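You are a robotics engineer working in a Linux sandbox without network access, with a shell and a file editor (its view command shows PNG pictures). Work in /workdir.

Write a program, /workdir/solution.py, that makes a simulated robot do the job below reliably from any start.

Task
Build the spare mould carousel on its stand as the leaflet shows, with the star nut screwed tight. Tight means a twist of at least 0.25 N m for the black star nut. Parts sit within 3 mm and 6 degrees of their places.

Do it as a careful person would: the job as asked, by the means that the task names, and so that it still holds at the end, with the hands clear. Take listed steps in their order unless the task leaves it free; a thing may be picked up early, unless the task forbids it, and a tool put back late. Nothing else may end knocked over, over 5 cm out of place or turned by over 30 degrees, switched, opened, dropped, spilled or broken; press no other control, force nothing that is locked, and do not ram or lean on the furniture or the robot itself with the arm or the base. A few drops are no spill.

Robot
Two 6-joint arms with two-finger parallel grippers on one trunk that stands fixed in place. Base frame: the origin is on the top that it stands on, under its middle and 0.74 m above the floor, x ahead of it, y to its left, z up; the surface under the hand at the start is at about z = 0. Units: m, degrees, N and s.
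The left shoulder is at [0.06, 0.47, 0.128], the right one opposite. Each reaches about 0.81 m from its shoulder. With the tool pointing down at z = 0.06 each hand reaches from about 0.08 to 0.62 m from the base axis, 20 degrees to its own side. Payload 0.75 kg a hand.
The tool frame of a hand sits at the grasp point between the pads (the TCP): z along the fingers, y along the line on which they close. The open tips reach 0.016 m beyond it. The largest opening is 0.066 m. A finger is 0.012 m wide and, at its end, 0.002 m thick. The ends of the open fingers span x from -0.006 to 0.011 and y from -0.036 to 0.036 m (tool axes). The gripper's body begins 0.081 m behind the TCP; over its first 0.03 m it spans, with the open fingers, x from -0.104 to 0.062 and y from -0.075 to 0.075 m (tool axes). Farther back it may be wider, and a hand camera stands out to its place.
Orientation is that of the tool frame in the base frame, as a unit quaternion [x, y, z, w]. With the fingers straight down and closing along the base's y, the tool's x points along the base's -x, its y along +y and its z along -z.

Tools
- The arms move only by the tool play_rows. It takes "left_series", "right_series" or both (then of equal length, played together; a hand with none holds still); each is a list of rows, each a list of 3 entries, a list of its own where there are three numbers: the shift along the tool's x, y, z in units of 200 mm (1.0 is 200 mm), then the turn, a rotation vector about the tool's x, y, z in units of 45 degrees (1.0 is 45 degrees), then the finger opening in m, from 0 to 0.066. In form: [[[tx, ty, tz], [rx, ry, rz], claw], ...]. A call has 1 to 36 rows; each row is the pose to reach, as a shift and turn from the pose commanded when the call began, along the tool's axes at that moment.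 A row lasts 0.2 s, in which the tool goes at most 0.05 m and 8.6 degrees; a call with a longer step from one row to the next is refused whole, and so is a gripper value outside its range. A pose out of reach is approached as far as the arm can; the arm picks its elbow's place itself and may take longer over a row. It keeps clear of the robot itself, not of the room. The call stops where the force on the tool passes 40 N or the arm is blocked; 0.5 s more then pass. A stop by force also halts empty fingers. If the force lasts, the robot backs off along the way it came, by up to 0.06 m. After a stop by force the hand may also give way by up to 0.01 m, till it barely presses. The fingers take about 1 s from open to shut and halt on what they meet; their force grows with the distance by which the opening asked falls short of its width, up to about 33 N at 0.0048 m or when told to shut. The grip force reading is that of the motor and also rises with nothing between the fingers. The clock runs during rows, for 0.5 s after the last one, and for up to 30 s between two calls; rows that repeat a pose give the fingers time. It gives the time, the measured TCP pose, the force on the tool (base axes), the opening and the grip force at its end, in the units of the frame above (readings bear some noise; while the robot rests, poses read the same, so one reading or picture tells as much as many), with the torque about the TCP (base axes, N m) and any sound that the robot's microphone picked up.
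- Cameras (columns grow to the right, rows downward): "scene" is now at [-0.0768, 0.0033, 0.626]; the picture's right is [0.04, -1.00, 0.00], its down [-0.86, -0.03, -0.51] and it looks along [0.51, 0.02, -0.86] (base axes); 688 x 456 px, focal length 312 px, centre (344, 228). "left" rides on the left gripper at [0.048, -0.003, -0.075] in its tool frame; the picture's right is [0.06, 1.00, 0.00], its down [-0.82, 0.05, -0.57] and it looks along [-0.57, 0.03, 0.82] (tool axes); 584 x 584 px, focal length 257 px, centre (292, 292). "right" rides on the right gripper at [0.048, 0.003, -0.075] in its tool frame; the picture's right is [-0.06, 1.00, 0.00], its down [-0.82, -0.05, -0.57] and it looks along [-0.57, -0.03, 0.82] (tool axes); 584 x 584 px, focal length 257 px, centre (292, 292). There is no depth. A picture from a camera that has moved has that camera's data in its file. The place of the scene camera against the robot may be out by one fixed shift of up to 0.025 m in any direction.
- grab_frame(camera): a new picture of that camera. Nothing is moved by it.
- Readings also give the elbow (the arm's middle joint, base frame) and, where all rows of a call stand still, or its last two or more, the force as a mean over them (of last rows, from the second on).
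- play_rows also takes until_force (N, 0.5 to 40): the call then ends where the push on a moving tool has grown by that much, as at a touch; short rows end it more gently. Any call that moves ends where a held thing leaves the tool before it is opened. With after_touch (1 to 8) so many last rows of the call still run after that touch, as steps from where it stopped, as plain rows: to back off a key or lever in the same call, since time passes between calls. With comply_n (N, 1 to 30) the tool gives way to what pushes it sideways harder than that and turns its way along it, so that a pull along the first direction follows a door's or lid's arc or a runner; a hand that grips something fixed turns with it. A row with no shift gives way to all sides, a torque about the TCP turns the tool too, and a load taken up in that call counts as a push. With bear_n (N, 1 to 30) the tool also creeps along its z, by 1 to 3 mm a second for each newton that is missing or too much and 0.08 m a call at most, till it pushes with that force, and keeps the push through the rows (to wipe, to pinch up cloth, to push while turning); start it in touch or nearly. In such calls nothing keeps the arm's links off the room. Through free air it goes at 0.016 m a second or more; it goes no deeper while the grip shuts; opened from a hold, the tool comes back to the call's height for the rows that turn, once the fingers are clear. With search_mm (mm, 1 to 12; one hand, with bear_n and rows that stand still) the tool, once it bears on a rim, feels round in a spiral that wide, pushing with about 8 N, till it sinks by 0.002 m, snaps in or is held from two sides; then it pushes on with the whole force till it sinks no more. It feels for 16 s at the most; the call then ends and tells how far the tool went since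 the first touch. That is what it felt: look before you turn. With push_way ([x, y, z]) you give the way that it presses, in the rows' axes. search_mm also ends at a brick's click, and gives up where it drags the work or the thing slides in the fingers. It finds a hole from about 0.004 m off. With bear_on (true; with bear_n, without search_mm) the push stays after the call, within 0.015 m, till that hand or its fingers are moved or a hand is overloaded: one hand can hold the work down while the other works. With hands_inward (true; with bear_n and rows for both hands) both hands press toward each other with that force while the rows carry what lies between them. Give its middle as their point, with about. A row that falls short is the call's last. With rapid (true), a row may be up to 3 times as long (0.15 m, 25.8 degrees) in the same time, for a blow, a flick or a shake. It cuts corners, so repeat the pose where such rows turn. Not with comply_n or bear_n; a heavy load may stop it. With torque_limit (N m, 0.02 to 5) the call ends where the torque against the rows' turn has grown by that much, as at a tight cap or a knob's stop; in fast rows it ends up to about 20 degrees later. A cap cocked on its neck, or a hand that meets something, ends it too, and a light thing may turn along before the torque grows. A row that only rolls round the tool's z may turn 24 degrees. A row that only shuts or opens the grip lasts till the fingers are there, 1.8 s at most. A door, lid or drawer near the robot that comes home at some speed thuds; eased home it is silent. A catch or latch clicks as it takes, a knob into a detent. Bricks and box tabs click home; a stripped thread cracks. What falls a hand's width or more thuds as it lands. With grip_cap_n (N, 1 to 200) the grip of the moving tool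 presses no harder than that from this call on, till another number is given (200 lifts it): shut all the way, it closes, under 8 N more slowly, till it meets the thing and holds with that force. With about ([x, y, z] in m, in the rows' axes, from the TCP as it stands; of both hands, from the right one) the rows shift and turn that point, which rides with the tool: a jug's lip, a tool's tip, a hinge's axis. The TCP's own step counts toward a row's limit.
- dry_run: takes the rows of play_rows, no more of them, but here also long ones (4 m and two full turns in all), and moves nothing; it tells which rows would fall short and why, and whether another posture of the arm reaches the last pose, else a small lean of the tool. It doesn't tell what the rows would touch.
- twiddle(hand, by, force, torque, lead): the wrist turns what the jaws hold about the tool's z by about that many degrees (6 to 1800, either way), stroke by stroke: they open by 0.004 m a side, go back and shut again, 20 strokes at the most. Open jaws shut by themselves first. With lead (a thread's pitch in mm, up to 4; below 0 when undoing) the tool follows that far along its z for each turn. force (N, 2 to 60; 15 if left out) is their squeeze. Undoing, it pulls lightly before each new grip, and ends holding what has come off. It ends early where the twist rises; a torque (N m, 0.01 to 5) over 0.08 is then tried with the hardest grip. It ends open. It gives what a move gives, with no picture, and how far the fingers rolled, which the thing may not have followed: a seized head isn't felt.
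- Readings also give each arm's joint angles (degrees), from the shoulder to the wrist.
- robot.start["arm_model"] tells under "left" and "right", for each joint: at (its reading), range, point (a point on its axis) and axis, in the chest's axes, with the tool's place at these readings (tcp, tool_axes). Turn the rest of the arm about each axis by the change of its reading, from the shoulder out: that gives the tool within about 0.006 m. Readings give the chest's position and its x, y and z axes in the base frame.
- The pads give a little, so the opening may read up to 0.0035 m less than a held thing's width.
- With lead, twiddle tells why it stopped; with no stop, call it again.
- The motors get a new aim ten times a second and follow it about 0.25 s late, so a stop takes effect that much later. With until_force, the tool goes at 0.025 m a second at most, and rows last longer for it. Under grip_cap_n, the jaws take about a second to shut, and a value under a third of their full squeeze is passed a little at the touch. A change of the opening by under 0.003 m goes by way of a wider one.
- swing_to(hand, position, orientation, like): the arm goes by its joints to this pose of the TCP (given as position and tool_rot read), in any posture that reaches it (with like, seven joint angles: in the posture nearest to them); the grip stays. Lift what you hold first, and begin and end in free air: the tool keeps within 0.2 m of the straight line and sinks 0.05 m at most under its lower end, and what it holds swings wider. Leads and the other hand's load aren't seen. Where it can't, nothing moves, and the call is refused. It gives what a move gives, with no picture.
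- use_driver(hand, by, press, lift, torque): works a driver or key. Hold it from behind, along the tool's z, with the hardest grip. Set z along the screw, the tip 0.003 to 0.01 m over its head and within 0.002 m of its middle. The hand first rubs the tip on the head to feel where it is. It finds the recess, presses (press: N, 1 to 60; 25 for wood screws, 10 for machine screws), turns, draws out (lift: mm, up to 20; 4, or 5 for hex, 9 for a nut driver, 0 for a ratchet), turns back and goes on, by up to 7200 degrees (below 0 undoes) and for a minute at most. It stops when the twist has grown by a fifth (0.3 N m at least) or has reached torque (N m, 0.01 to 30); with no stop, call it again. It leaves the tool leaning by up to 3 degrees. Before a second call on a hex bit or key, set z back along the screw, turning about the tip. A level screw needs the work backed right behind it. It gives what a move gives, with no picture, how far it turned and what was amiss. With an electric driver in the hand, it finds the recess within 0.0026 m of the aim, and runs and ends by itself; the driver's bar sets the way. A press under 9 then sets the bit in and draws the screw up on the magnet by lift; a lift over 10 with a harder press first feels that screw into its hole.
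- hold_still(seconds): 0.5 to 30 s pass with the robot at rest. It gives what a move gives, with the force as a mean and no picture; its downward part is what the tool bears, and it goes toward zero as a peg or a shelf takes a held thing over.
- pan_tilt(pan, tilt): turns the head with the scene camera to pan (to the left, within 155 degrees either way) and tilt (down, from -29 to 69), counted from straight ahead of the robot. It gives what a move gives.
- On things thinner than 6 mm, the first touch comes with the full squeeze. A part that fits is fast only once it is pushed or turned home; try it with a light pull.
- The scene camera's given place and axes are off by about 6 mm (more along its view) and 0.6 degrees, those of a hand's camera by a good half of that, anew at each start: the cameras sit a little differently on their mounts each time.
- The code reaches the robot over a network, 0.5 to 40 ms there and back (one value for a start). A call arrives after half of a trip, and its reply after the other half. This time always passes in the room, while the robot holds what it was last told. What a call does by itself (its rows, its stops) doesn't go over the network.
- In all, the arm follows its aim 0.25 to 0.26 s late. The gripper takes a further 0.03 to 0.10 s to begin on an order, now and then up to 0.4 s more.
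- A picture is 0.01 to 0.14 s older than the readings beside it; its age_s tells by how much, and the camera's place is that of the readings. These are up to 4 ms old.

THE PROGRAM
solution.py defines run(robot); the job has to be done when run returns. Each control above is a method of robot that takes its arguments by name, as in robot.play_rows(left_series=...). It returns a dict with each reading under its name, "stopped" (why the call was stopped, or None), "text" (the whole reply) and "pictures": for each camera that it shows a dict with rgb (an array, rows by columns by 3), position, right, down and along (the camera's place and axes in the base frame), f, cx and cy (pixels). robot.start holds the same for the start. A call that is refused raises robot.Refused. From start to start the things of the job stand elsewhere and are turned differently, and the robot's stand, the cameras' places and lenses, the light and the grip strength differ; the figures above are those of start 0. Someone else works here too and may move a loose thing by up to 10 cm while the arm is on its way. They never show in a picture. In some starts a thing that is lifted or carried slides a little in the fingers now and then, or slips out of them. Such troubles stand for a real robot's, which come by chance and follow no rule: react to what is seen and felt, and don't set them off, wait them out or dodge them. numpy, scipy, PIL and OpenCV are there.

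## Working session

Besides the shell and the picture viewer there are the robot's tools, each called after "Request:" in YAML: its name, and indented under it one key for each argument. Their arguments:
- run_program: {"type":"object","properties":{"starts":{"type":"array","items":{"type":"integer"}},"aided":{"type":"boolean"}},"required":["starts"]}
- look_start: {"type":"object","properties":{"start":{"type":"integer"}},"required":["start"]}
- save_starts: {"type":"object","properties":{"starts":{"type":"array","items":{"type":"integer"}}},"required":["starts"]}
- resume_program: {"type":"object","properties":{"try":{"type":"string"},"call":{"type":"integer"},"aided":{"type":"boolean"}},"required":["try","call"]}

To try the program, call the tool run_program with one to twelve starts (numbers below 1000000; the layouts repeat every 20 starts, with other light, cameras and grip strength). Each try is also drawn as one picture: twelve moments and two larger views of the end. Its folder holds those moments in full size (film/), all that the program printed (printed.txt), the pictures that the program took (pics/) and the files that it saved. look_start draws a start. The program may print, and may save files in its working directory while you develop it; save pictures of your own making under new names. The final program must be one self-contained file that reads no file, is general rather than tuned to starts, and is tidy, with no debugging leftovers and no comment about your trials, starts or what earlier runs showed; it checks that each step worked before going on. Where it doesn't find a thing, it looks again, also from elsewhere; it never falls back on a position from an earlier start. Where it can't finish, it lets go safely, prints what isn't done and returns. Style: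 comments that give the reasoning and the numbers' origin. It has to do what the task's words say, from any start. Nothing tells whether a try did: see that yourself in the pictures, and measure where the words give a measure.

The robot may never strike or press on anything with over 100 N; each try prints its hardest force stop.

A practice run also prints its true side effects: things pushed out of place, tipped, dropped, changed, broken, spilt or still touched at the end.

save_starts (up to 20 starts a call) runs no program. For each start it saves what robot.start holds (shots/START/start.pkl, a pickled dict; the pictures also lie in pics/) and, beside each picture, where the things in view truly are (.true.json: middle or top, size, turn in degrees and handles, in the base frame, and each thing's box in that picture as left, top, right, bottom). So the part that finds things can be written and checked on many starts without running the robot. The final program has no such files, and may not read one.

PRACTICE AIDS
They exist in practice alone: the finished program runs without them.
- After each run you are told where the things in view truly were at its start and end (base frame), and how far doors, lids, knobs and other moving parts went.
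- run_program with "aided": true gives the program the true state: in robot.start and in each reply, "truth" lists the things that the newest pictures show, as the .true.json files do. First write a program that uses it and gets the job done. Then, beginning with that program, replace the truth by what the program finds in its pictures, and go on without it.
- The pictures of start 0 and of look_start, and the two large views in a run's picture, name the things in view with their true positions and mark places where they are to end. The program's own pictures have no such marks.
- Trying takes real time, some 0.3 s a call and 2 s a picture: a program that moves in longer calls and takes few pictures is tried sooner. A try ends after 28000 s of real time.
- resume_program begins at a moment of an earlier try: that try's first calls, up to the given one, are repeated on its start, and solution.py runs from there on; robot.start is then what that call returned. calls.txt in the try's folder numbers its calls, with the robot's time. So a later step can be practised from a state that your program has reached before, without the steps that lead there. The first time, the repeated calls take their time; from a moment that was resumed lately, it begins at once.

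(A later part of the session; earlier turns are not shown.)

```bash
cd /workdir && sed -n 330,640p src/g_job.py
```

```text
    def rested(self, thing, T):
        """An ejector that touches only the bench lies as its shape dictates, more exactly than a picture can tell."""
        rest, head = EJECTOR.rests[0][0], EJECTOR.mark[2]
        axis = turn('z', heading(T[:3, 2]))[:3, :3] @ rest[:3, 2]
        if angle(axis, T[:3, 2]) > 7 or self.planner(thing).distance(carry(T, EJECTOR.hull), 0.01).min() < 2 * MM:
            return T
        rot = aligned(T, axis)[:3, :3]
        return pose(rot, np.r_[carry(T, head[None])[0, :2], carry(rest, head[None])[0, 2]] - rot @ head)

    def grasp(self, plan):
        """Go to a part, look at it from near by and shut the fingers on it. It leaves the map for the hand."""
        arm, shape, grip = plan.arm, plan.thing.shape, plan.grip
        claw, before = min(OPEN, grip.width + 2 * plan.play), plan.thing.T
        arm.claw = claw
        self.travel(arm, plan.tool @ shift(z=-HOVER))
        seen = self.look(arm, plan.thing)
        # The map may have a new entry for it, if it has been moved.
        middle = carry(before, shape.middle[None])[0]
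        thing = min((t for t in seen if t.shape is shape), key=lambda t: length(t.middle - middle), default=None)
        if thing is None or length(thing.middle - middle) > 0.015 or angle(thing.T[:3, 2], before[:3, 2]) > 20:
            raise Trouble(f'the {shape.name} is not where it was')
        if plan.seats and thing in self.seated(shape):
            raise Trouble(f'the {shape.name} is in its seat after all')
        now = pose(aligned(before, thing.T[:3, 2])[:3, :3], thing.T[:3, 3])
        if shape is EJECTOR:
            now = self.rested(thing, now)
        if shape.period:
            now = now @ turn('z', wrap(heading((inverse(now) @ thing.T)[:3, 0]), shape.period))
        in_part = inverse(before) @ plan.tool
        tool = shift(z=max(0, MM - lowest(now @ in_part, claw))) @ now @ in_part  # the fingertips stay off the bench
        room = self.planner(thing).room(arm, tool @ shift(z=-np.array([0, HOVER / 3])), claw).min()
        self.say('pick', shape.name, 'moved', (tool[:3, 3] - plan.tool[:3, 3]) * 1e3, 'room', room)
        if room < -0.1:
            raise Trouble(f'there is no room at the {shape.name}')
        self.settle(arm, tool @ shift(z=-0.8 * HOVER), PAD, 1.5 * MM)
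        arm.follow(arm.line(arm.tool, tool), speed=0.06)
        self.settle(arm, tool, PAD, 1.2 * MM)
        self.say('at', (carry(arm.tool, PAD[None]) - carry(tool, PAD[None]))[0] * 1e3)
        arm.grip(0)
        self.say('grip', arm.opening)
        if abs(arm.opening - grip.width) > 5 * MM:
            arm.grip(claw)
            arm.follow(arm.line(arm.tool, tool @ shift(z=-HOVER)), speed=0.06, learn=False)
            self.look(arm, thing)
            raise Trouble(f'the fingers did not close on the {shape.name}')
        self.world.things.remove(thing)
        arm.part, arm.width, arm.in_hand = shape, arm.opening, inverse(arm.tool) @ now
        arm.in_hand[1, 3] -= carry(arm.in_hand, (in_part @ pose(at=PAD))[None, :3, 3] * UP)[0, 1]  # the jaws centre it

    def aim(self, arm, seats):
        """The seat that the arm can best go to as it holds the part now, and the part's turn on it; or None."""
        shape = arm.part
        turns = turn('z', np.arange(0, 360, 72 if shape is PLATE and seats[0].base else 7.5))
        tools, costs = self.planner().places(arm, shape, seats, inverse(arm.in_hand), arm.width, turns)
        q = np.nan_to_num(arm.backward(tools))
        costs += length(q - arm.read) / 400
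        if shape is NUT and seats[0].base:  # the wrist needs room for a long first turn
            costs += abs(arm.side * q[..., 5] + 0.9 * ROLL) / 40
        k, j = np.unravel_index(costs.argmin(), costs.shape)
        return (seats[k], turns[j]) if np.isfinite(costs.min()) else None

    def place(self, arm, seats):
        """Carry the held part to one of the seats, put it in and let go."""
        shape = arm.part
        for _ in range(3):
            aim, held = self.aim(arm, seats), arm.in_hand
            if not aim:
                raise Trouble(f'the {shape.name} cannot be set as it is held')
            seat, spin = aim
            self.travel(arm, shift(z=seat.entry) @ seat.T @ spin @ inverse(held))
            self.look(arm)
            slid = step_of(inverse(held) @ arm.in_hand)
            if length(slid[3:]) < 5 * MM and length(slid[:3]) < np.radians(8):
                break
        if seat.base and not arm.measured:
            raise Trouble(f'the {shape.name} does not show clearly in the fingers')

        def goal():
            """The seat as the map has it now."""
            fresh = seats_on(shape, seat.base.T, seat.base) if seat.base else [seat]
            return min(fresh, key=lambda s: length(s.T[:3, 3] - seat.T[:3, 3])).T @ spin

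        def tool(height, aside=pose()):
            return shift(z=height) @ goal() @ aside @ inverse(arm.in_hand)

        def sinks(height, aside=pose()):
            """Go down, and tell how far over the seat the part has got."""
            arm.follow(arm.line(arm.tool, tool(height, aside)), speed=0.04, learn=False)
            off = (arm.tool @ arm.in_hand)[:3, 3] - goal()[:3, 3]
            self.say('sinks', height * 1e3, off * 1e3)
            return off[2]

        self.settle(arm, tool(seat.entry), arm.in_hand[:3, 3], 2 * MM)
        # The arm gives 1 mm for each newton, so going 8 mm past a rim presses gently, and the lag tells a catch.
        height = seat.entry
        for k, gate in enumerate(seat.gates):
            asides = turn('z', [1.5, -1.5, 3, -3]) if shape is PLATE and k else pose(at=circle((1.3 + 2.2 * (shape is EJECTOR)) * MM, 5))
            asides = [pose(), pose(), *asides]
            for attempt, aside in enumerate(asides):
                if attempt:
                    self.settle(arm, tool(gate + 3 * MM if k else seat.entry), arm.in_hand[:3, 3], 3 * MM, free=not k)
                    self.look(arm)
                tolerance = (0.8, 1.3 if shape is BELL else 2.8)[k] * MM  # by then the post leads the plate
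                self.settle(arm, tool(gate + 3 * MM, aside), arm.in_hand[:3, 3], tolerance, free=not k)
                height = sinks(max(gate - 9 * MM, seat.drop - MM), aside)
                if height < max(gate - 5.5 * MM, seat.drop + 3 * MM):
                    break
            else:
                arm.follow(arm.line(arm.tool, tool(seat.entry)), speed=0.06, learn=False)
                raise Trouble(f'the {shape.name} does not go in')
        if height > seat.drop + 2 * MM:
            sinks(seat.drop - MM)
        T = goal()
        if shape is NUT and seat.base:
            self.catch_thread(arm)
            T = arm.tool @ arm.in_hand
        thing = self.release(arm, T, FITTED if seat.base else FLAT if seat.T[2, 2] > 0.9 else PROPPED)
        arm.rise(max(0.05, seat.entry - seat.drop))
        seen = self.look(arm)
        self.say('placed', thing in seen, step_of(inverse(T) @ thing.T) * K)

    def lay_down(self, arm):
        """After a mishap on its way the part is laid on the bench: in a usual way, or else just as it hangs."""
        T = arm.tool @ arm.in_hand
        stops = self.stops(arm.part, T[:3, 3])
        if not self.aim(arm, stops):
            height = min(carry(T, arm.part.hull)[:, 2].min(), lowest(arm.tool, OPEN) - 5 * MM)
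            stops = self.stops(arm.part, T[:3, 3], rests=turn('z', np.arange(0, 360, 30)) @ shift(z=-height) @ T)
        self.place(arm, stops)

    def release(self, arm, T, slack):
        thing, arm.part = self.world.add(arm.part, T, slack), None
        arm.grip(min(OPEN, arm.width + 8 * MM))
        return thing

    def catch_thread(self, arm):
        """Turn the nut as it is pressed on. If it binds so soon, it is cocked and has to come off again."""
        start = arm.rolled
        if arm.roll(ROLL - start, 15, torque_limit=SNUG):
            arm.roll(-ROLL - arm.rolled, 15)
            raise Trouble('the star nut is cocked on the thread')

    def tighten(self):
        """Take the nut anew, now on the post's axis, screw it down stroke by stroke and pull it tight."""
        nut, seat, grip = self.seated(NUT)[0], self.seats(NUT)[0], GRIPS[NUT][0]
        ways = [(arm, *self.picks(arm, nut, grip, PLAYS[0])) for arm in self.arms]
        arm, tools, costs = min(ways, key=lambda way: way[2].min() + (way[0] is not self.out))
        if not np.isfinite(costs.min()):
            raise Trouble('there is no way to take the star nut')
        self.grasp(Plan(costs.min(), nut, arm, grip, tools[costs.argmin()], PLAYS[0]))

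        def regrip(turned):
            """The hand follows the nut down. The wrist goes back by whole lobes, so the pads land in hollows again."""
            arm.claw = OPEN
            arm.rows(np.tile(THREAD * turned / 360 * UP, (3, 1)), 0)
            arm.roll(-NUT.period * ((arm.rolled + ROLL) // NUT.period), 22)
            arm.grip(0)

        def height():
            return (arm.tool @ arm.in_hand)[2, 3] - seat.T[2, 3]

        try:
            stroke = 0
            for _ in range(12):  # it takes 7 strokes from the top of the thread
                regrip(stroke)
                stroke = ROLL - arm.rolled
                snug = arm.roll(stroke, 15, torque_limit=SNUG)
                self.say('stroke', stroke, snug, height() * 1e3, arm.opening)
                if snug or height() < -4 * MM:
                    break
            if snug and height() < 6.5 * MM:  # the hand lags the nut by up to 3 mm
                regrip(0)  # this also takes the last stroke's twist off the wrist, so that the limit counts from 0
                before = arm.rolled
                self.tight = arm.roll(70, 2, torque_limit=TIGHT)
                self.say('tight', self.tight, arm.rolled - before, height() * 1e3)
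        finally:
            if arm.part:
                self.release(arm, arm.tool @ arm.in_hand, FITTED)
        arm.rise(0.05)
        self.look(arm)
        self.confirm()
        self.say('nut', [(t.T[:3, 3] - seat.T[:3, 3]) * 1e3 for t in self.seated(NUT)])
        self.tight = self.tight and any(t.T[2, 3] - seat.T[2, 3] < 4 * MM for t in self.seated(NUT))
        if not self.tight:
            raise Trouble('the star nut has not come down tight on the bell')

    def carry_out(self, plan):
        self.say('PLAN', plan.thing.shape.name, plan.thing.middle, plan.arm.name, 'tilt', plan.grip.tilt, 'cost', plan.cost, 'final' if plan.seats[0].base else plan.seats[0].T[:3, 3])
        self.failed.append(plan.tool)
        self.grasp(plan)
        plan.arm.rise(0.04)
        self.place(plan.arm, plan.seats)
        self.failed.pop()

    def future(self):
        """The plate and the cups as they will stand."""
        plate = self.seats(PLATE)[0].T
        return [(PLATE, plate)] + [(CUP, s.T) for s in seats_on(CUP, plate, None)]

    def future_seats(self, shape):
        plate, *cups = (T for _, T in self.future())
        bases = [plate @ shift(z=CUP.height)] if shape is CUP else cups if shape is EJECTOR else [self.best(STAND).T]
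        return [seat for T in bases for seat in seats_on(shape, T, self.best(STAND))]

    def in_the_way(self):
        """The loose parts that could not be taken once the plate and the cups stand over them."""
        found, axis = [], self.best(STAND).middle
        for thing in [t for shape in ORDER[2:] for t in self.world.all(shape)]:
            gap = length((carry(thing.T, thing.shape.hull) - axis)[:, :2]).min() - PLATE.radius
            if gap < 0.1:
                later = Planner(self.world, self.world.solids([thing]) + self.future())
                rest = thing.T if thing.shape.period else level(thing.T)
                cost = min(later.picks(arm, thing.shape, rest[None], grip)[1].min()
                           for arm in self.arms for grip in GRIPS[thing.shape] if grip.final and grip.cost < 3.5)
                if gap < 0.005 or cost > 3.5:
                    found.append(thing)
        return found

    def advance(self, shape):
        """One pick and one place towards seating the parts of this shape."""
        if shape in (RING, PLATE):
            for thing in self.in_the_way():
                plan = self.plan_move(thing, self.future_seats(thing.shape), self.future())
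                if plan.thing:
                    return self.carry_out(plan)
        things, seats = self.loose(shape), self.vacant(shape)
        things = [t for t in things if t.middle[2] > 0.06] or things  # one that lies on the carousel may block a seat
        plan = self.plan(things, seats)
        if plan.cost > 7:
            plan = min([plan] + [self.plan_move(t, seats) for t in things], key=lambda p: p.cost + 3 * (p is not plan))
        if not plan.thing:
            for thing in things:  # a closer look may show more room round them
                self.overlook(thing.middle, 0.22, 0.08 * (self.idle % 3))
            raise Trouble(f'there is no way to take the {shape.name}')
        self.carry_out(plan)

    def step(self):
        """Do the next thing that is to be done."""
        if not self.surveyed:
            return self.survey()
        self.checkpoint()
        if self.out and self.out.part:
            return self.lay_down(self.out)
        self.confirm()
        for lower, upper in ((RING, PLATE), (PLATE, CUP), (CUP, BELL), (BELL, NUT)):
            for thing in self.seated(lower):
                thing.fixed = bool(self.seated(upper))
        shape = next((s for s in ORDER if self.vacant(s)), None)
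        self.missing = min(self.missing, len(self.lost()))
        if len(self.lost()) > self.missing or not self.best(STAND) or shape and not self.loose(shape):
            self.search()
        elif shape:
            self.advance(shape)
        elif not self.tight:
            self.tighten()

    def recover(self):
        """After a stop the hand may be in touch with something, and its command is unknown."""
        arm = self.out
        if arm and arm.command is None:
            if not arm.part:
                arm.claw = min(OPEN, arm.opening + 8 * MM)
            arm.rise(0.04)
            arm.take_command()

    def undone(self):
        counts = [(World.KIT[shape] - sum(t.sure for t in self.seated(shape)), shape.name) for shape in ORDER]
        return [f'{count} x {name} not set' for count, name in counts if count > 0] + ['the star nut is not tight'] * (not self.tight)

    def build(self):
        """Go on while there is hope: 15 steps without one more part in its seat, or 2 searches in vain, end it."""
        record = 0
        while self.undone() and self.idle < 15 and self.in_vain < 2:
            try:
                self.recover()
                self.step()
            except (Trouble, self.robot.Refused) as trouble:
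                self.say('TROUBLE', trouble)
                print(f'Trying again: {trouble}.')
            count = sum(len(self.seated(shape)) for shape in ORDER)
            record, self.idle = max(record, count), 0 if count > record else self.idle + 1
        self.leave()
        print('Not done: ' + '; '.join(self.undone()) + '.' if self.undone() else 'The carousel is built and its nut is tight.')

    def leave(self):
        """Take the hand clear. A part that it still holds is lowered till it touches, and let go there."""
        arm = self.out
        try:
            if arm and arm.part:
                down = np.linspace(0, arm.tool[2, 3], 36)[1:, None] * -UP @ arm.tool[:3, :3]
                arm.part = None
                arm.rows(down, 0, until_force=15)
        except (Trouble, self.robot.Refused):
            pass  # the touch ends the rows
        try:
            self.recover()
            self.park()
        except (Trouble, self.robot.Refused) as trouble:
            print(f'The arm is not parked: {trouble}.')


def run(robot):
    Job(robot).build()
```

```bash
cd /workdir && cat src/e_world.py
```

```text
# ---------------------------------------------------------------------------------------------------------------------
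# The map of the bench
# ---------------------------------------------------------------------------------------------------------------------

# How far a thing may be from its first guess: in tilt about x and y and in turn (degrees), then along x, y and z.
FLAT = (0.15, 0.15, 20, 0.05, 0.05, 0.3 * MM)   # it stands on the bench
PROPPED = (8, 8, 20, 0.05, 0.05, 5 * MM)        # it lies, and may lean on something
FITTED = (1.5, 1.5, 20, 2 * MM, 2 * MM, 2 * MM) # it was put into the carousel
BENCH = np.array([(-0.1, -0.68), (0.8, 0.68)])  # the corners of what the arms can reach
PARTS_AREA = np.array([(-0.06, -0.56), (0.72, 0.56)])  # the part of it between the arms' feet and the side leaflets


def weights(slack):
    return 1 / np.r_[np.radians(slack[:3]), slack[3:]]


class Thing:
    """A thing for as long as it stays in one place."""

    def __init__(self, shape, T, slack, expected):
        self.shape, self.slack, self.step = shape, slack, np.zeros(6)
        self.expected = expected     # there was a reason to think it here before it was seen
        self.sure = False            # a near picture has borne that out, or a first sighting, which may be of a look-alike
        self.fixed = shape is STAND  # it cannot move, whatever a picture seems to show
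        self.pivot = pose(at=carry(T, shape.middle[None])[0])
        self.local = inverse(self.pivot) @ T
        self.sightings = []
        self.doubts = 0  # pictures in a row that should have shown it and did not
        self.strays = 0  # pictures in a row that showed it a little elsewhere

    @property
    def T(self):
        return self.pivot @ nudge(self.step) @ self.local

    @property
    def middle(self):
        return self.pivot[:3, 3] + self.step[3:]


class Clutter:
    """The heights of all that is not on the map by name. Space is free once a camera has looked through it."""
    CELL = 0.008
    LEVELS = np.array([0, 10, 20, 35, 50, 70, 100, 130, 170, 220, 290]) * MM  # the leaflets end below the last

    def __init__(self):
        x, y = (np.arange(a, b, self.CELL) for a, b in BENCH.T)
        self.points = lattice(x, y, self.LEVELS).reshape(len(x), len(y), -1, 3)
        self.free = np.zeros(self.points.shape[:3], bool)
        self.suspect = np.zeros(self.points.shape[:2], bool)
        self.field = None

    def carve(self, view, depths):
        """depths: how far the sight is clear at each pixel, 0 where it ends on something unknown."""
        local = carry(inverse(view.T), self.points.reshape(-1, 3)).reshape(self.points.shape)
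        uv = view.pixels(local)
        seen = view.inside(uv) & (local[..., 2] > 0.05) & ~view.at(view.fingers, uv)
        clear = view.at(depths, uv)
        self.free |= seen & (local[..., 2] < clear)
        self.suspect |= (seen & (clear == 0))[..., 0]
        self.field = None

    def heights(self):
        """Nothing here overhangs, so a column is free from its lowest free level on; two in a row must agree."""
        free = self.free.copy()
        free[..., :-1] &= self.free[..., 1:]
        free[..., 0] |= ~self.suspect
        free[..., -1] = True
        return self.LEVELS[free.argmax(2)]

    def distance(self, points):
        if self.field is None:
            self.field = ndimage.distance_transform_edt(self.heights()[..., None] <= np.arange(56) * self.CELL, self.CELL)
        index = (points - np.r_[BENCH[0], 0]) / self.CELL
        return ndimage.map_coordinates(self.field, np.moveaxis(index, -1, 0), order=1, mode='nearest') - self.CELL / 2


class World:
    """Where the things are, and the calibration that makes all pictures of them agree."""
    KIT = {STAND: 1, PLATE: 1, RACK: 1, BELL: 1, CUP: 5, RING: 1, NUT: 1, EJECTOR: 5}
    # How far the arms' errors may go: the joints' offsets and flex, and the mount once the fingers have placed it.
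    ARM_SLACK = np.r_[[2.5] * 6, 1e-3, 0.1, 0.1, 0.4, 0.4, 1e-3, np.radians([0.25] * 3), [0.5 * MM] * 3]
    SCENE_SLACK = (0.7, 0.7, 0.7, 0.015, 0.015, 0.015)

    def __init__(self, arms):
        self.arms = arms
        self.things = []   # those that are there now
        self.history = []  # these and those that have been moved since; their sightings still calibrate
        self.clutter = Clutter()
        self.scene_step = np.zeros(6)  # the head stays put, so all its pictures are off alike

    def all(self, shape):
        return [t for t in self.things if t.shape is shape]

    def add(self, shape, T, slack, expected=True):
        self.things.append(Thing(shape, T, slack, expected))
        self.history.append(self.things[-1])
        return self.things[-1]

    def solids(self, without=()):
        return [(t.shape, t.T) for t in self.things if t not in without]

    def screens(self, view, shape, middle, without=(), extra=0.0):
        """The things that may stand between the camera and a thing there."""
        ray = middle - view.T[:3, 3]
        found = []
        for other, T in self.solids(without) + view.held:
            to = carry(T, other.middle[None])[0] - view.T[:3, 3]
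            share = np.clip(to @ ray / (ray @ ray), 0, 1)
            if length(to - share * ray) < other.reach + share * (shape.reach + extra):
                found.append((other, T))
        return found

    # -- calibration

    def adjust(self):
        """Least squares over the arms' errors, each picture's own error and the things' poses."""
        marks = [t for t in self.history if t.sightings]
        pairs = [(k, s) for k, t in enumerate(marks) for s in t.sightings]
        if not pairs:
            return
        sightings, mark_of = [s for _, s in pairs], np.array([k for k, _ in pairs])
        views = list({s.view: 0 for s in sightings})
        view_of = np.array([views.index(s.view) for s in sightings])
        arm_of = np.array([self.arms.index(v.arm) if v.arm else 0 for v in views])
        step_ids = np.array([k + 1 if v.arm else 0 for k, v in enumerate(views)])
        first_view, first_mark = 36, 36 + 6 * (len(views) + 1)
        x = np.concatenate([a.errors for a in self.arms] + [self.scene_step] + [v.step for v in views] + [t.step for t in marks])
        prior = np.concatenate([1 / self.ARM_SLACK] * 2 + [weights(self.SCENE_SLACK)]
                               + [weights((0.12,) * 3 + (0.6 * MM,) * 3) / (1 + 6 * v.load) for v in views]
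                               + [weights(t.slack) for t in marks]) ** 2
        columns = np.hstack([18 * arm_of[view_of, None] + np.arange(18), first_view + 6 * step_ids[view_of, None] + np.arange(6),
                             first_mark + 6 * mark_of[:, None] + np.arange(6)])
        seen, roots = np.array([s.seen for s in sightings]), np.array([s.root for s in sightings])
        pivots, places = np.array([t.pivot for t in marks]), np.array([t.local for t in marks])
        riders = [(arm, [k for k, v in enumerate(views) if v.arm is arm]) for arm in self.arms]

        def misses(x):
            cameras = np.array([v.given for v in views])
            for k, (arm, own) in enumerate(riders):
                arm.errors = x[18 * k:18 * k + 18]
                if own:
                    joints = arm.true(np.array([views[i].joints for i in own]), [views[i].load for i in own])
                    cameras[own] = arm.forward(joints) @ arm.mount
            cameras = cameras @ nudge(x[first_view:first_mark].reshape(-1, 6)[step_ids])
            mapped = inverse(pivots @ nudge(x[first_mark:].reshape(-1, 6)) @ places)
            return (roots @ step_of(mapped[mark_of] @ cameras[view_of] @ seen)[..., None])[..., 0]

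        def slopes(x, miss):
            """Each sighting depends on 30 unknowns, so all those of one kind can be probed at once."""
            found = np.zeros((len(sightings), 6, 30))
            for k in range(30):
                probe = x.copy()
                probe[columns[:, k]] += 1e-6
                found[..., k] = (misses(probe) - miss) / 1e-6
            return sparse.csr_matrix((found.ravel(), np.repeat(columns, 6, 0).ravel(), 30 * np.arange(miss.size + 1)),
                                     (miss.size, len(x)))

        for round_ in range(6):
            miss = misses(x)
            if round_ % 3 == 0:
                slope = slopes(x, miss)
            trust = np.repeat(1 / (1 + (miss ** 2).sum(1) / 16), 6)  # a sighting 4 sigma off counts half
            normal = (slope.T @ sparse.diags(trust) @ slope).toarray() + np.diag(prior)
            x = x - np.linalg.solve(normal, slope.T @ (trust * miss.ravel()) + prior * x)
        for s, miss in zip(sightings, misses(x)):
            s.miss = length(miss)
        steps = x[first_view:first_mark].reshape(-1, 6)
        self.scene_step = steps[0]
        for view, k in zip(views, step_ids):
            view.step = steps[k]
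            view.place()
        for thing, step in zip(marks, x[first_mark:].reshape(-1, 6)):
            thing.step = step

    def align(self, view):
        """Turn a camera whose arm is not calibrated yet till the things' colours fall on the picture's."""
        skins = [view.skin(t.shape, t.T) for t in self.things]
        skins = [(carry(inverse(view.T), p[::1 + len(p) // 40]), c[::1 + len(p) // 40]) for p, c in skins if len(p) > 10]
        best = np.zeros(3)
        for reach, pitch in ((7.5, 1.5), (1.5, 0.3)):
            turns = best + np.radians(lattice(*[span(reach, pitch)] * 3))
            poses = inverse(nudge(np.c_[turns, np.zeros_like(turns)]))
            score = sum(view.colour_match(view.pixels(carry(poses, p)), c) for p, c in skins) - 5 * length(turns) ** 2
            best = turns[score.argmax()]
        view.step = np.r_[best, 0, 0, 0]
        view.place()

    # -- seeing

    def track(self, view, thing, reach=0.009):
        """Look for a thing about where the map has it. None if too little of it is in sight to tell."""
        local = carry(inverse(view.T), thing.middle[None])
        if local[0, 2] < 0.02 or not view.inside(view.pixels(local), -thing.shape.reach / local[0, 2] * view.f)[0]:
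            return None
        others = self.screens(view, thing.shape, thing.middle, [thing], reach)
        pitch = max(2 * length(local[0]) / view.f, reach / 8)
        shifts = lattice(span(reach, pitch), span(reach, pitch), [0])
        score, T = best_shift(view, thing.shape, thing.T, shifts, others)
        sighting = fit(view, thing.shape, T, others, slack=tuple(np.hypot(thing.slack, (2, 2, 0, 0, 0, 0.006))))
        if not sighting or sighting.shown < 0.25:
            return None
        if thing.slack is PROPPED and sighting.edges < 0.7 and sighting.range < 0.32 and sighting.shown > 0.6:
            # Seen end on, a lean one way looks much like the opposite one. So a pose in doubt is sought anew, and
            # the more the new one differs, the better it has to fit.
            fresh = self.fit_anyhow(view, thing.shape, carry(thing.T, thing.shape.mark[2][None])[0], thing)
            if fresh and fresh.merit > sighting.merit + 0.1 + angle(fresh.T[:3, 2], thing.T[:3, 2]) / 400:
                return fresh
        return sighting

    def vanished(self, view, thing):
        """Whether the picture shows the bench where the thing should be."""
        points, _ = view.skin(thing.shape, thing.T, self.screens(view, thing.shape, thing.middle, [thing]))
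        return len(points) > 0.15 * len(thing.shape.skin) and view.at(view.colour['bench'], view.project(points)).mean() > 0.5

    def cover(self, view, grow):
        return view.cover(self.solids() + view.held, grow)

    def lacking(self, view, shape):
        """Whether there is more to find. A doubtful thing from an earlier picture does not end the search."""
        counted = [t for t in self.all(shape) if t.sure or t.expected or t.sightings and t.sightings[0].view is view]
        return len(counted) + sum(s is shape for s, _ in view.held) < self.KIT[shape]

    def seeds(self, view, shape, known):
        """Rays to patches of the shape's colour that lie on the bench and that no known thing accounts for."""
        colour, radius, mark = shape.mark
        eye = view.T[:3, 3]
        z = carry(shape.rests[0][0], mark[None])[0, 2]
        x, y = (np.arange(a, b, 0.004) for a, b in PARTS_AREA.T)
        local = carry(inverse(view.T), lattice(x, y, [z]))
        uv = view.pixels(local)
        patch = view.at(view.colour[colour] & ~known & ~view.fingers, uv) & view.inside(uv) & (local[:, 2] > 0.03)
        patch &= length(local) < 2 * (eye[2] - z)  # seen from under 30 degrees, things are too much alike
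        size = max(3, int(1.6 * radius / 0.004))
        share = ndimage.gaussian_filter(patch.reshape(len(x), len(y)).astype(np.float32), size / 3, mode='constant')
        found, ground = [], view.colour['bench'] | known | view.fingers
        for i, j in zip(*np.nonzero((share == ndimage.maximum_filter(share, size)) & (share > 0.15))):
            # A drawing on a leaflet has no bench round it.
            if view.at(ground, view.project(circle(1.3 * radius + 0.01, 24) + [x[i], y[j], 0])).mean() > 0.4:
                found.append((share[i, j], np.array([x[i], y[j], z]) - eye))
        return [ray for _, ray in sorted(found, key=lambda f: -f[0])[:12]]

    def identify(self, view, shape, ray):
        """The best sighting of the shape in any of its ways to lie, with its patch of colour on this ray."""
        eye, reach = view.T[:3, 3], 0.008 + 0.15 * shape.reach
        pitch = max(1.5 * length(ray) / view.f, reach / 6)
        shifts, coarse = (lattice(span(reach, p), span(reach, p), [0]) for p in (pitch, reach / 2))
        others = self.screens(view, shape, eye + ray, extra=shape.reach)
        fits = []
        for rests in shape.rests:
            marks = carry(rests, shape.mark[2][None])[:, 0]
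            starts = pose(at=(eye + ray * (marks[:, 2:] - eye[2]) / ray[2] - marks) * [1, 1, 0]) @ rests
            uv = view.project(carry(starts, shape.skin[::2])[:, None] + coarse[:, None])
            rough = view.colour_match(uv, shape.colours[::2]).max(1)
            if rough.max() > 0.4:
                fits.append(best_fit(view, shape, starts[np.argsort(-rough)[:10]], shifts, others, 2, slack=(5, 5, 10, 0.02, 0.02, 0.01)))
        return max((s for s in fits if s and s.shown > 0.45), key=lambda s: s.merit, default=None)

    def detect(self, view, shape):
        """Put the things of this shape on the map that the picture shows for the first time."""
        known = self.cover(view, 2) > 0
        for ray in self.seeds(view, shape, known):
            if not self.lacking(view, shape):
                break
            if view.at(known, view.project(view.T[None, :3, 3] + ray))[0]:
                continue
            sighting = self.identify(view, shape, ray)
            if sighting and self.convincing(sighting, known):
                self.enter(sighting)
                known = self.cover(view, 2) > 0

    @staticmethod
    def convincing(sighting, known):
        """A true part is all there is in its place: just outside its outline the bench shows, or a known thing."""
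        view = sighting.view
        inner, outer = (view.cover([(sighting.shape, sighting.T)], grow) > 0 for grow in (2, 5))
        band = outer & ~inner & ~known & ~view.fingers
        return (sighting.edges > 0.6 and sighting.colours > 0.65 and sighting.shown > 0.45
                and (band & view.colour['bench']).sum() >= 0.7 * band.sum() - 10)

    def detect_fallen(self, view, shape):
        """A part that has fallen may lie any way up and on anything. It is sought wherever its colour is unexplained."""
        colour, radius, _ = shape.mark
        eye = view.T[:3, 3]
        covered = [t for t in self.things if t.fixed and t.shape is RING]
        alike = [(s, T) for s, T in self.solids(covered) + view.held if colour in (s.mark[0], *s.colours)]
        patch = ndimage.binary_opening(view.colour[colour] & ~view.fingers & (view.cover(alike, 2) == 0), iterations=2)
        labels, _ = ndimage.label(patch)
        areas = np.bincount(labels.ravel())[1:]
        fits = []
        for label in np.argsort(-areas)[:12]:
            middle = np.array(ndimage.center_of_mass(labels == label + 1))[::-1]
            ray = view.T[:3, :3] @ np.r_[(middle - view.centre) / view.f, 1]
            for height in np.arange(0.015, 0.15, 0.03):
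                spot = eye + ray * (height - eye[2]) / min(ray[2], -0.4)
                filled = areas[label] / np.pi / (radius * view.f / length(spot - eye)) ** 2
                if 0.15 < filled < 3 and ray[2] < -0.4 and (spot[:2] == np.clip(spot[:2], *PARTS_AREA)).all():
                    fits.append(self.fit_anyhow(view, shape, spot))
        known = self.cover(view, 2) > 0
        best = max((s for s in fits if s and self.convincing(s, known)), key=lambda s: s.merit, default=None)
        if best:
            self.enter(best)

    def gap(self, shape, poses, itself=None):
        """How far a part at each pose is from resting on something; below 0 it is sunk in the bench or in a thing."""
        hull = carry(poses, shape.hull[::2])
        gaps, middle = hull[..., 2], hull.reshape(-1, 3).mean(0)
        for other, T in self.solids([itself]):
            if other.distance(carry(inverse(T), middle[None]))[0] < 2.5 * shape.reach:
                gaps = np.minimum(gaps, other.distance(carry(inverse(T), hull)))
        return gaps.min(-1)

    def fit_anyhow(self, view, shape, spot, itself=None):
        """The best sighting of a part that rests any way up, with its patch of colour about at this spot."""
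        k = np.arange(160)  # a spiral of axes over the sphere, about 16 degrees apart
        turns = turn('z', 137.5 * k) @ turn('y', np.degrees(np.arccos(1 - k / 79.5)))
        if shape.period:
            turns = (turns[:12 if shape is PLATE else None, None] @ turn('z', np.arange(0, shape.period, 15))).reshape(-1, 4, 4)
        starts = pose(at=spot) @ turns @ pose(at=-shape.mark[2])
        starts = starts[abs(self.gap(shape, starts, itself)) < 0.016]
        if not len(starts):
            return None
        aside = span(0.4, 0.08) * shape.mark[1]
        shifts, others = lattice(aside, aside, [0]) @ view.T[:3, :3].T, self.screens(view, shape, spot, [itself])
        uv = view.project(carry(starts, shape.skin[::2])[:, None] + shifts[::3, None])
        rough = view.colour_match(uv, shape.colours[::2]).max(1)
        if rough.max() < (0.35 if itself else 0.55):
            return None
        return best_fit(view, shape, starts[np.argsort(-rough)[:40]], shifts, others, 5,
                        allowed=lambda T: -6 * MM < self.gap(shape, T, itself) < 0.01,
                        slack=(12, 12, 12, 0.02, 0.02, 0.02), reaches=(8, 5, 3.5, 2.5, 2, 2))

    def enter(self, sighting, expected=False):
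        """A new thing. If it stands flat, the bench fixes its height and tilt."""
        shape, T = sighting.shape, sighting.T
        flat = aligned(T, UP * np.sign(T[2, 2]))
        flat[2, 3] = shape.height * (T[2, 2] < 0)
        if shape is not EJECTOR and angle(T[:3, 2], flat[:3, 2]) < 6 and abs(T[2, 3] - flat[2, 3]) < 0.004 + 0.04 * sighting.range:
            thing = self.add(shape, flat, FLAT, expected)
        else:
            thing = self.add(shape, T, PROPPED, expected)
        thing.sightings.append(sighting)
        return thing

    def carve(self, view):
        bench = cv2.erode(cv2.morphologyEx(view.colour['bench'].astype(np.uint8), cv2.MORPH_CLOSE, np.ones((2, 2))), np.ones((3, 3)))
        self.clutter.carve(view, np.where(bench > 0, 9, self.cover(view, 4)))

    def observe(self, view, wanted=None, thorough=False):
        """Bring the map and the calibration up to date with a picture. Returns the things' sightings in it.

        wanted: a thing that has to show in this picture, if it is still there
        thorough: also look for parts that do not lie on the bench in one of their usual ways
        """
        if not view.arm:
            view.step = self.scene_step
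            view.place()
        for thing in list(self.things):
            sighting = self.track(view, thing)
            if sighting and sighting.good:
                thing.doubts, thing.sure = 0, thing.sure or sighting.range < 0.42
                # The sharpest sightings are kept, and the newest.
                thing.sightings = sorted(thing.sightings, key=lambda s: s.range * (s.view.arm is not None))[:9] + [sighting]
            elif thing is wanted:
                self.things.remove(thing)
            elif sighting and not thing.fixed:
                thing.doubts += sighting.shown > 0.6 and sighting.range < 0.4
                if self.vanished(view, thing) or thing.doubts > np.clip(len(thing.sightings) - 1, 0, 2):
                    self.things.remove(thing)
        self.adjust()
        count = len(self.history)
        for thing, sighting in self.seen_in(view).items():
            clear = thing is wanted or sighting.edges > 0.7 and sighting.range < 0.32
            thing.strays = thing.strays + clear if sighting.miss > 6 else 0
            if sighting.miss > 6 and clear and not thing.fixed and thing.shape is not RACK:
                thing.sightings.remove(sighting)
                thing.sure = False
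                # It has been nudged, or was mistaken. A part in its seat seldom moves, so that takes two pictures.
                if thing.strays > (thing.slack is FITTED and thing is not wanted):
                    self.things.remove(thing)
                    self.enter(sighting, expected=True)
        for shape in self.KIT:
            if self.lacking(view, shape):
                self.detect(view, shape)
            if thorough and shape in MASS and self.lacking(view, shape):
                self.detect_fallen(view, shape)
        if len(self.history) > count:
            self.adjust()
        return self.seen_in(view)

    def seen_in(self, view):
        return {t: t.sightings[-1] for t in self.things if t.sightings and t.sightings[-1].view is view}
```

```bash
cd /workdir && cat src/d_arm.py; cat dev/dbg.py; cat dev/t43.py
```

```text
# ---------------------------------------------------------------------------------------------------------------------
# The arms
# ---------------------------------------------------------------------------------------------------------------------

OPEN = 0.066
MASS = {RING: 0.14, PLATE: 0.45, CUP: 0.06, EJECTOR: 0.08, BELL: 0.08, NUT: 0.08}  # kg
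# The hand cameras' nominal mounts in the tool frame: a rotation vector (degrees) and a place.
MOUNTS = {'left': ((-28.06, -26.44, 83.58), (0.048, -0.0027, -0.0744)),
          'right': ((-26.84, -28.55, 90.19), (0.0476, 0.0029, -0.0743))}


class Arm:
    """One arm. There are three sets of joint angles: the commanded, the read and the true ones.

    The read ones trail the command by the servo's sag and by friction, which follow() makes up for. The true ones
    differ from the read ones by fixed offsets and by the links' flex, which the calibration finds.
    """
    UPPER, FORE, HAND = (0.06, 0, 0.3), 0.3, 0.1997  # the links, from robot.start['arm_model']
    # Degrees of sag for each N m of the arm's own weight and of a load, and half the width of the band of friction.
    SAG, LOAD_SAG = np.array([0, 0.15, 0.14, 0.6, 0.6, 0]), np.array([0, 0.216, 0.25, 1.55, 0.73, 0])
    FRICTION = np.array([0.13, 0.54, 0.43, 0.1, 0.15, 0.08])

    def __init__(self, robot, name):
        self.robot, self.name, self.side = robot, name, 1 if name == 'right' else -1
        model = robot.start['arm_model'][name]
        self.shoulder = np.add(model['point'][1], robot.start['chest position'])
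        self.low, self.high = np.delete(model['range'], 2, 0).T  # the third of the seven readings is no joint
        self.errors = np.zeros(18)  # the joints' offsets (degrees) and flex (degrees per N m), and a step of the mount
        self.bracket = pose(Rotation.from_rotvec(MOUNTS[name][0], degrees=True).as_matrix(), MOUNTS[name][1])
        self.fix = pose()  # what the last picture showed to be amiss in the calibration, here and now
        self.claw = OPEN
        self.part = self.in_hand = self.width = None  # what it holds: the shape, its pose in the tool frame, its width
        self.measured = False  # whether the last picture showed that pose
        self.command = None
        self.bias, self.friction = np.zeros(6), self.FRICTION.copy()
        self.doubt = np.tile(np.diag([0.15, 0.06]) ** 2, (6, 1, 1))
        self.note(robot.start)

    # -- kinematics

    @property
    def load(self):
        return MASS[self.part] if self.part else 0.0

    @property
    def mount(self):
        return self.bracket @ nudge(self.errors[12:])

    def links(self, q):
        upper = pose(at=self.shoulder) @ turn('z', self.side * q[..., 0]) @ turn('y', q[..., 1])
        elbow = upper @ shift(*self.UPPER) @ turn('y', q[..., 2] - 90)
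        wrist = elbow @ turn('x', self.side * q[..., 3]) @ shift(self.FORE) @ turn('y', q[..., 4])
        return upper, elbow, wrist, wrist @ turn('x', self.side * q[..., 5]) @ shift(self.HAND) @ turn('y', 90)

    def forward(self, q):
        return self.links(q)[3]

    def backward(self, T):
        """The joint angles for a tool pose, with the elbow up and the wrist bent forward; nan out of reach."""
        wrist = T[..., :3, 3] - self.HAND * T[..., :3, 2] - self.shoulder
        far, upper = length(wrist), length(self.UPPER)
        with np.errstate(invalid='ignore'):
            at_shoulder = np.degrees(np.arccos((upper ** 2 + far ** 2 - self.FORE ** 2) / (2 * upper * far)))
            at_elbow = np.degrees(np.arccos((upper ** 2 + self.FORE ** 2 - far ** 2) / (2 * upper * self.FORE)))
        crank = angle(np.array(self.UPPER), UP)
        waist, lean, bend = heading(wrist), angle(wrist, UP) - at_shoulder - crank, 180 - at_elbow + crank
        M = inverse(turn('z', waist) @ turn('y', lean + bend - 90)) @ T @ turn('y', -90)
        rest = np.degrees([np.arctan2(M[..., 1, 0], -M[..., 2, 0]), np.arccos(np.clip(M[..., 0, 0], -1, 1)),
                           np.arctan2(M[..., 0, 1], M[..., 0, 2])])
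        return np.stack([self.side * waist, lean, bend, self.side * rest[0], rest[1], self.side * rest[2]], -1)

    def torques(self, q):
        """The joints' torques (N m) from the arm's own weight, and from 1 kg in the hand."""
        upper, elbow, wrist, tool = self.links(q)
        axes = np.stack([upper[..., :3, 1] * 0, upper[..., :3, 1], elbow[..., :3, 1], self.side * elbow[..., :3, 0],
                         wrist[..., :3, 1], self.side * tool[..., :3, 2]], -2)
        pivots = np.stack([T[..., :3, 3] for T in (upper, upper, elbow, wrist, wrist, wrist)], -2)

        def weight(T, *point):
            return (axes * np.cross((T @ shift(*point))[..., None, :3, 3] - pivots, -9.81 * UP)).sum(-1)

        # Masses (kg) that fit the measured sag; each loads only the joints before it.
        own = (0.8 * weight(upper, 0.03, 0, 0.15) * (np.arange(6) < 2) + 0.75 * weight(elbow, 0.15) * (np.arange(6) < 3)
               + 0.9 * weight(tool, -0.015, 0, -0.11))
        return own, weight(tool, 0, 0, 0.02)

    def true(self, read, load):
        own, each = self.torques(read)
        return read + self.errors[:6] + self.errors[6:12] * (own + each * np.asarray(load)[..., None])

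    def reading(self, true):
        read = true
        for _ in range(3):
            read = read + true - self.true(read, self.load)
        return read

    def sag(self, read):
        own, each = self.torques(read)
        return self.SAG * own + self.LOAD_SAG * each * self.load + self.bias

    def joints_for(self, T):
        return self.reading(self.backward(inverse(self.fix) @ T))

    def tool_at(self, read):
        return self.fix @ self.forward(self.true(read, self.load))

    @property
    def tool(self):
        return self.tool_at(self.read)

    def strain(self, q):
        """How awkward each posture is; inf where the arm cannot take it."""
        with np.errstate(invalid='ignore'):
            spare = np.minimum(q - self.low, self.high - q).min(-1)
            # Near full stretch and with a straight wrist, small moves of the tool take large ones of the joints.
            spare = np.minimum(spare, np.minimum(q[..., 2] - 30, q[..., 4] - 12))
            return np.where(spare > 3, 4 / np.maximum(spare, 1) + (q[..., 3] / 120) ** 2 + (q[..., 5] / 250) ** 2, np.inf)

    # -- motion

    def note(self, reply):
        read = pose(Rotation.from_quat(reply[self.name + '_tool_rot']).as_matrix(), reply[self.name + '_position'])
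        self.read = self.backward(read)  # finer than the joints' own readings
        self.opening = reply[self.name + '_width']
        return reply

    def take_command(self):
        """Rows count from the commanded pose. After a stop or a skill that is unknown, so it is set anew."""
        command = self.read - self.sag(self.read)
        T = self.forward(command)
        self.note(self.robot.swing_to(hand=self.name, position=T[:3, 3].tolist(), like=np.insert(command, 2, 0).tolist(),
                                      orientation=Rotation.from_matrix(T[:3, :3]).as_quat().tolist()))
        self.command = command

    def play(self, commands):
        """Send joint commands as rows, in as many calls as it takes."""
        while len(commands):
            steps = step_of(inverse(self.forward(self.command)) @ self.forward(commands[:36]))
            steps = steps[:np.argmax(np.r_[length(steps[:, :3]) > np.radians(120), True])]
            self.rows(steps[:, 3:], np.degrees(steps[:, :3]))
            self.command, commands = commands[len(steps) - 1], commands[len(steps):]

    def rows(self, shifts, turns, **options):
        """Move from wherever the tool is commanded to be, in its own axes. True if a torque_limit has ended it."""
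        rows = [[(s / 0.2).tolist(), (t / 45).tolist(), self.claw] for s, t in zip(*np.broadcast_arrays(shifts, turns))]
        self.command = None
        stopped = self.note(self.robot.play_rows(**{self.name + '_series': rows}, **options))['stopped']
        if self.part and (self.opening < self.width - 6 * MM or 'left the tool' in (stopped or '')):
            lost, self.part = self.part, None
            raise Trouble(f'the {lost.name} has slipped out of the fingers')
        if stopped and 'torque grew' not in stopped:
            raise Trouble(f'the {self.name} arm stopped: {stopped}')
        return bool(stopped)

    def rise(self, height):
        """Lift the tool straight up. With its command unknown it may be in touch, so that is not set anew here."""
        if self.command is None:
            shares = np.r_[0, 0, np.linspace(0, 1, 2 + int(height / 0.012))]  # the fingers move first
            self.rows(shares[:, None] * height * UP @ self.tool[:3, :3], 0)
        else:
            self.follow(self.line(self.tool, shift(z=height) @ self.tool), speed=0.08, learn=not self.part)

    def roll(self, degrees, pace, **options):
        """Turn the tool about its z, by the pace (degrees) in each row. Only the last joint moves."""
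        return self.rows(0, np.linspace(0, degrees, 2 + int(abs(degrees) / pace))[1:, None] * UP, **options)

    @property
    def rolled(self):
        """The last joint's angle, counted the way that a right-hand thread is tightened."""
        return self.side * self.read[5]

    def follow(self, way, speed=0.16, learn=True):
        """Go through these joint angles (closely spaced, as they are to read) at this speed in m/s."""
        if self.command is None:
            self.take_command()
        way = np.vstack([self.read, way])
        steps = step_of(inverse(self.forward(way[:-1])) @ self.forward(way[1:]))
        # A row lasts 0.2 s. 6 degrees a row leaves room for the lead below the limit of 8.6.
        rows = np.r_[0, np.cumsum(np.maximum(length(steps[:, 3:]) / (0.2 * speed), np.degrees(length(steps[:, :3])) / 6))]
        count = int(rows[-1]) + 1
        shares = np.linspace(0, 1, count + 1) if count < 3 else np.r_[0, (np.arange(count + 1) + 0.5) / (count + 1), 1]
        q = np.stack([np.interp(shares * rows[-1], rows, column) for column in way.T], 1)
        # Each joint is led by its friction the way it has to go. The lead is kept till the joint has caught up and
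        # then taken off, or the joint would creep on.
        sense = np.clip(np.diff(q, axis=0) / 0.02, -1, 1)
        level = q[1:] - self.sag(q[1:])
        led = level + self.friction * sense
        self.play(np.vstack([led, led[-1], led[-1], led[-1], level[-1]]))
        if learn:
            miss = length((self.forward(self.read) - self.forward(q[-1]))[:3, 3])
            self.missed(miss)
            if miss > 0.02 + 0.03 * self.load:  # in free air it ends within half of that
                self.command = None
                raise Trouble(f'something holds the {self.name} arm back')
            self.learn(self.read - q[-1], sense[-1], abs(q[-1] - q[0]))

    def missed(self, miss):
        pass

    def learn(self, miss, sense, travel):
        """A Kalman step on each joint's sag and friction. The sag is less sure after a long way."""
        self.doubt[:, 0, 0] += min(0.1, 0.02 + 0.003 * travel.max()) ** 2
        for j in np.flatnonzero((abs(sense) == 1) & (travel > 0.2)):
            h = np.array([1, -sense[j]])
            gain = self.doubt[j] @ h / (h @ self.doubt[j] @ h + 0.15 ** 2)
            self.bias[j] += gain[0] * miss[j]
            self.friction[j] += gain[1] * miss[j]
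            self.doubt[j] -= np.outer(gain, h @ self.doubt[j])

    def line(self, start, goal):
        """The joint angles along a straight way of the tool."""
        step = step_of(inverse(start) @ goal)
        count = 2 + int(max(length(step[3:]) / 0.01, length(step[:3]) / 0.07))
        return self.joints_for(start @ nudge(np.linspace(0, 1, count)[1:, None] * step))

    def grip(self, claw):
        command, self.claw = self.command, float(claw)
        self.rows(np.zeros((3, 3)), 0)
        self.command = command
import pickle,time,traceback,sys,gzip
K=np.r_[[57.3]*3,[1e3]*3]
np.set_printoptions(precision=2,suppress=True,linewidth=220,legacy='1.25')
class Spy:
    def __init__(s,robot): s._r=robot; s.start=robot.start; s.Refused=robot.Refused; s.n=0; s.truth=None; s.t=0; s.calls=[]
    def __getattr__(s,name):
        f=getattr(s._r,name)
        def g(**k):
            s.n+=1
            try: r=f(**k)
            except s.Refused as e: say('   REFUSED',name,str(e)[:300]); raise
            s.truth=r.get('truth') or s.truth; s.t=r.get('time_s',s.t)
            s.calls.append((name,k,{a:b for a,b in r.items() if a!='pictures'}))
            rest=' / '.join(l for l in r['text'].split('\n') if l.strip() and not l.startswith(('left_','right_','chest','head','time_s')))
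            if name not in('play_rows','grab_frame','swing_to','hold_still','pan_tilt') or r.get('stopped') or 'sound' in r.get('text','') or 'microphone' in rest or any(o in k for o in('bear_n','torque_limit')):
                say('   >>',name,{a:b for a,b in k.items() if 'series' not in a},r.get('stopped'),'|',rest[:600])
            return r
        return g
LOG=open('log.txt','w'); SPY=[None]
def say(*w): print('%3d'%SPY[0].n,*[('%.4g'%x if isinstance(x,(float,np.floating)) else x) for x in w],file=LOG,flush=True)
def _say(self,*w): say(*w)
Job.say=_say
def _noted(self,view,seen):
    im=view.rgb[:,:,::-1].copy(); w=self.world
    for sh,T,col,ot in [(t.shape,t.T,(255,0,255) if t in seen else (0,0,255),w.screens(view,t.shape,t.middle,[t])) for t in w.things]+[(s,T,(255,255,0),()) for s,T in view.held]:
        if carry(inverse(view.T)@T,sh.middle[None])[0,2]<.02: continue
        for u in view.outline(sh,T,ot,pitch=5)[1]: cv2.circle(im,tuple((u*16).astype(int).tolist()),10,col,-1,cv2.LINE_AA,4)
    cv2.imwrite('o%03d.jpg'%SPY[0].n,im,[1,90])
    pickle.dump(dict(T=view.T,f=view.f,bench=view.bench,tool=view.tool,opening=view.opening,held=[(s.name,T) for s,T in view.held],things=[(t.shape.name,t.T,t in seen) for t in w.things],truth=SPY[0].truth,name=view.arm.name if view.arm else 'scene',mount=view.arm.mount if view.arm else None),open('v%03d.pkl'%SPY[0].n,'wb'))
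    say('  look',view.arm.name if view.arm else 'scene','step',view.step*K,' '.join('%s%d/%.0f'%(t.shape.name.split()[-1][:2],s.edges*10,s.miss) for t,s in seen.items() if s.range<.3),'| map',len(w.things))
Job.noted=_noted
def _names(): return {id(v):k for k,v in globals().items() if isinstance(v,(Shape,Bar)) or (isinstance(v,type) and v.__module__==Job.__module__)}
def save(job,tag=''):
    names=_names(); c=job.world.clutter
    class P(pickle.Pickler):
        def persistent_id(s,o):
            if o is job.robot: return '@robot'
            if o is c.points: return '@points'
            if o is c.field and o is not None: return '@none'
            return names.get(id(o))
    with gzip.open('s%03d%s.pkl'%(SPY[0].n,tag),'wb',1) as f: P(f).dump(job)
def load(path,robot):
    class U(pickle.Unpickler):
        def persistent_load(s,k): return robot if k=='@robot' else Clutter().points if k=='@points' else None if k=='@none' else globals()[k]
    return U(gzip.open(path,'rb')).load()
def _checkpoint(self,tag=''): save(self,tag)
Job.checkpoint=_checkpoint
RESUME=None; EXPERIMENT=None
def run(robot):
    SPY[0]=spy=Spy(robot); t=time.process_time()
    if RESUME: job=load(RESUME,spy); spy.n=int(RESUME.split('/')[-1][1:4])
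    else: job=Job(spy)
    try:
        if EXPERIMENT: EXPERIMENT(job)
        else: job.build()
    except Exception: say(traceback.format_exc()); print('EXC',traceback.format_exc()[-200:])
    for a in job.arms: say(a.errors[:12],a.bias,a.friction)
    say('cpu',time.process_time()-t,'time',spy.t)
    pickle.dump(spy.calls,open('calls.pkl','wb'))
def _missed(self,miss):
    if miss>.005: say('   MISS',self.name,miss*1e3,'load',self.load)
Arm.missed=_missed
from t33 import *
import time
np.set_printoptions(precision=3)
for sh,gs in GRIPS.items():
    for g in gs:
        for play in PLAYS:
            b=gripper(min(OPEN,g.width+2*play)); d=min((sh.distance(carry(g.pose@shift(z=-z),b[:,:3]))-b[:,3]).min() for z in np.linspace(0,.045,10))
            if d<2e-3: print(sh.name,g.tilt,round(g.cost,1),g.width,play,round(d*1e3,1))
for p in ['017_start61/s253.pkl','017_start66/s430.pkl','017_start68/s389.pkl','017_start61/s183.pkl']:
    job=load(p); seats=job.vacant(EJECTOR); t0=time.time(); job.failed=[]
    q=job.plan(job.loose(EJECTOR),seats); print(p,'direct',q.cost,q.grip and q.grip.tilt,round(time.time()-t0,1))
    for t in job.loose(EJECTOR):
        t0=time.time(); q=job.plan_move(t,seats); print('   ',t.middle,t.T[:3,2],'cost %.1f'%q.cost,q.thing and (q.arm.name,q.grip.width,q.grip.tilt,round(q.grip.cost,1),q.play,q.tool[:3,2],q.seats[0].T[:3,3]),round(time.time()-t0,1))
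job=load('017_start61/s261.pkl'); print(job.aim(job.out,job.stops(EJECTOR,job.out.tool[:3,3])))
```

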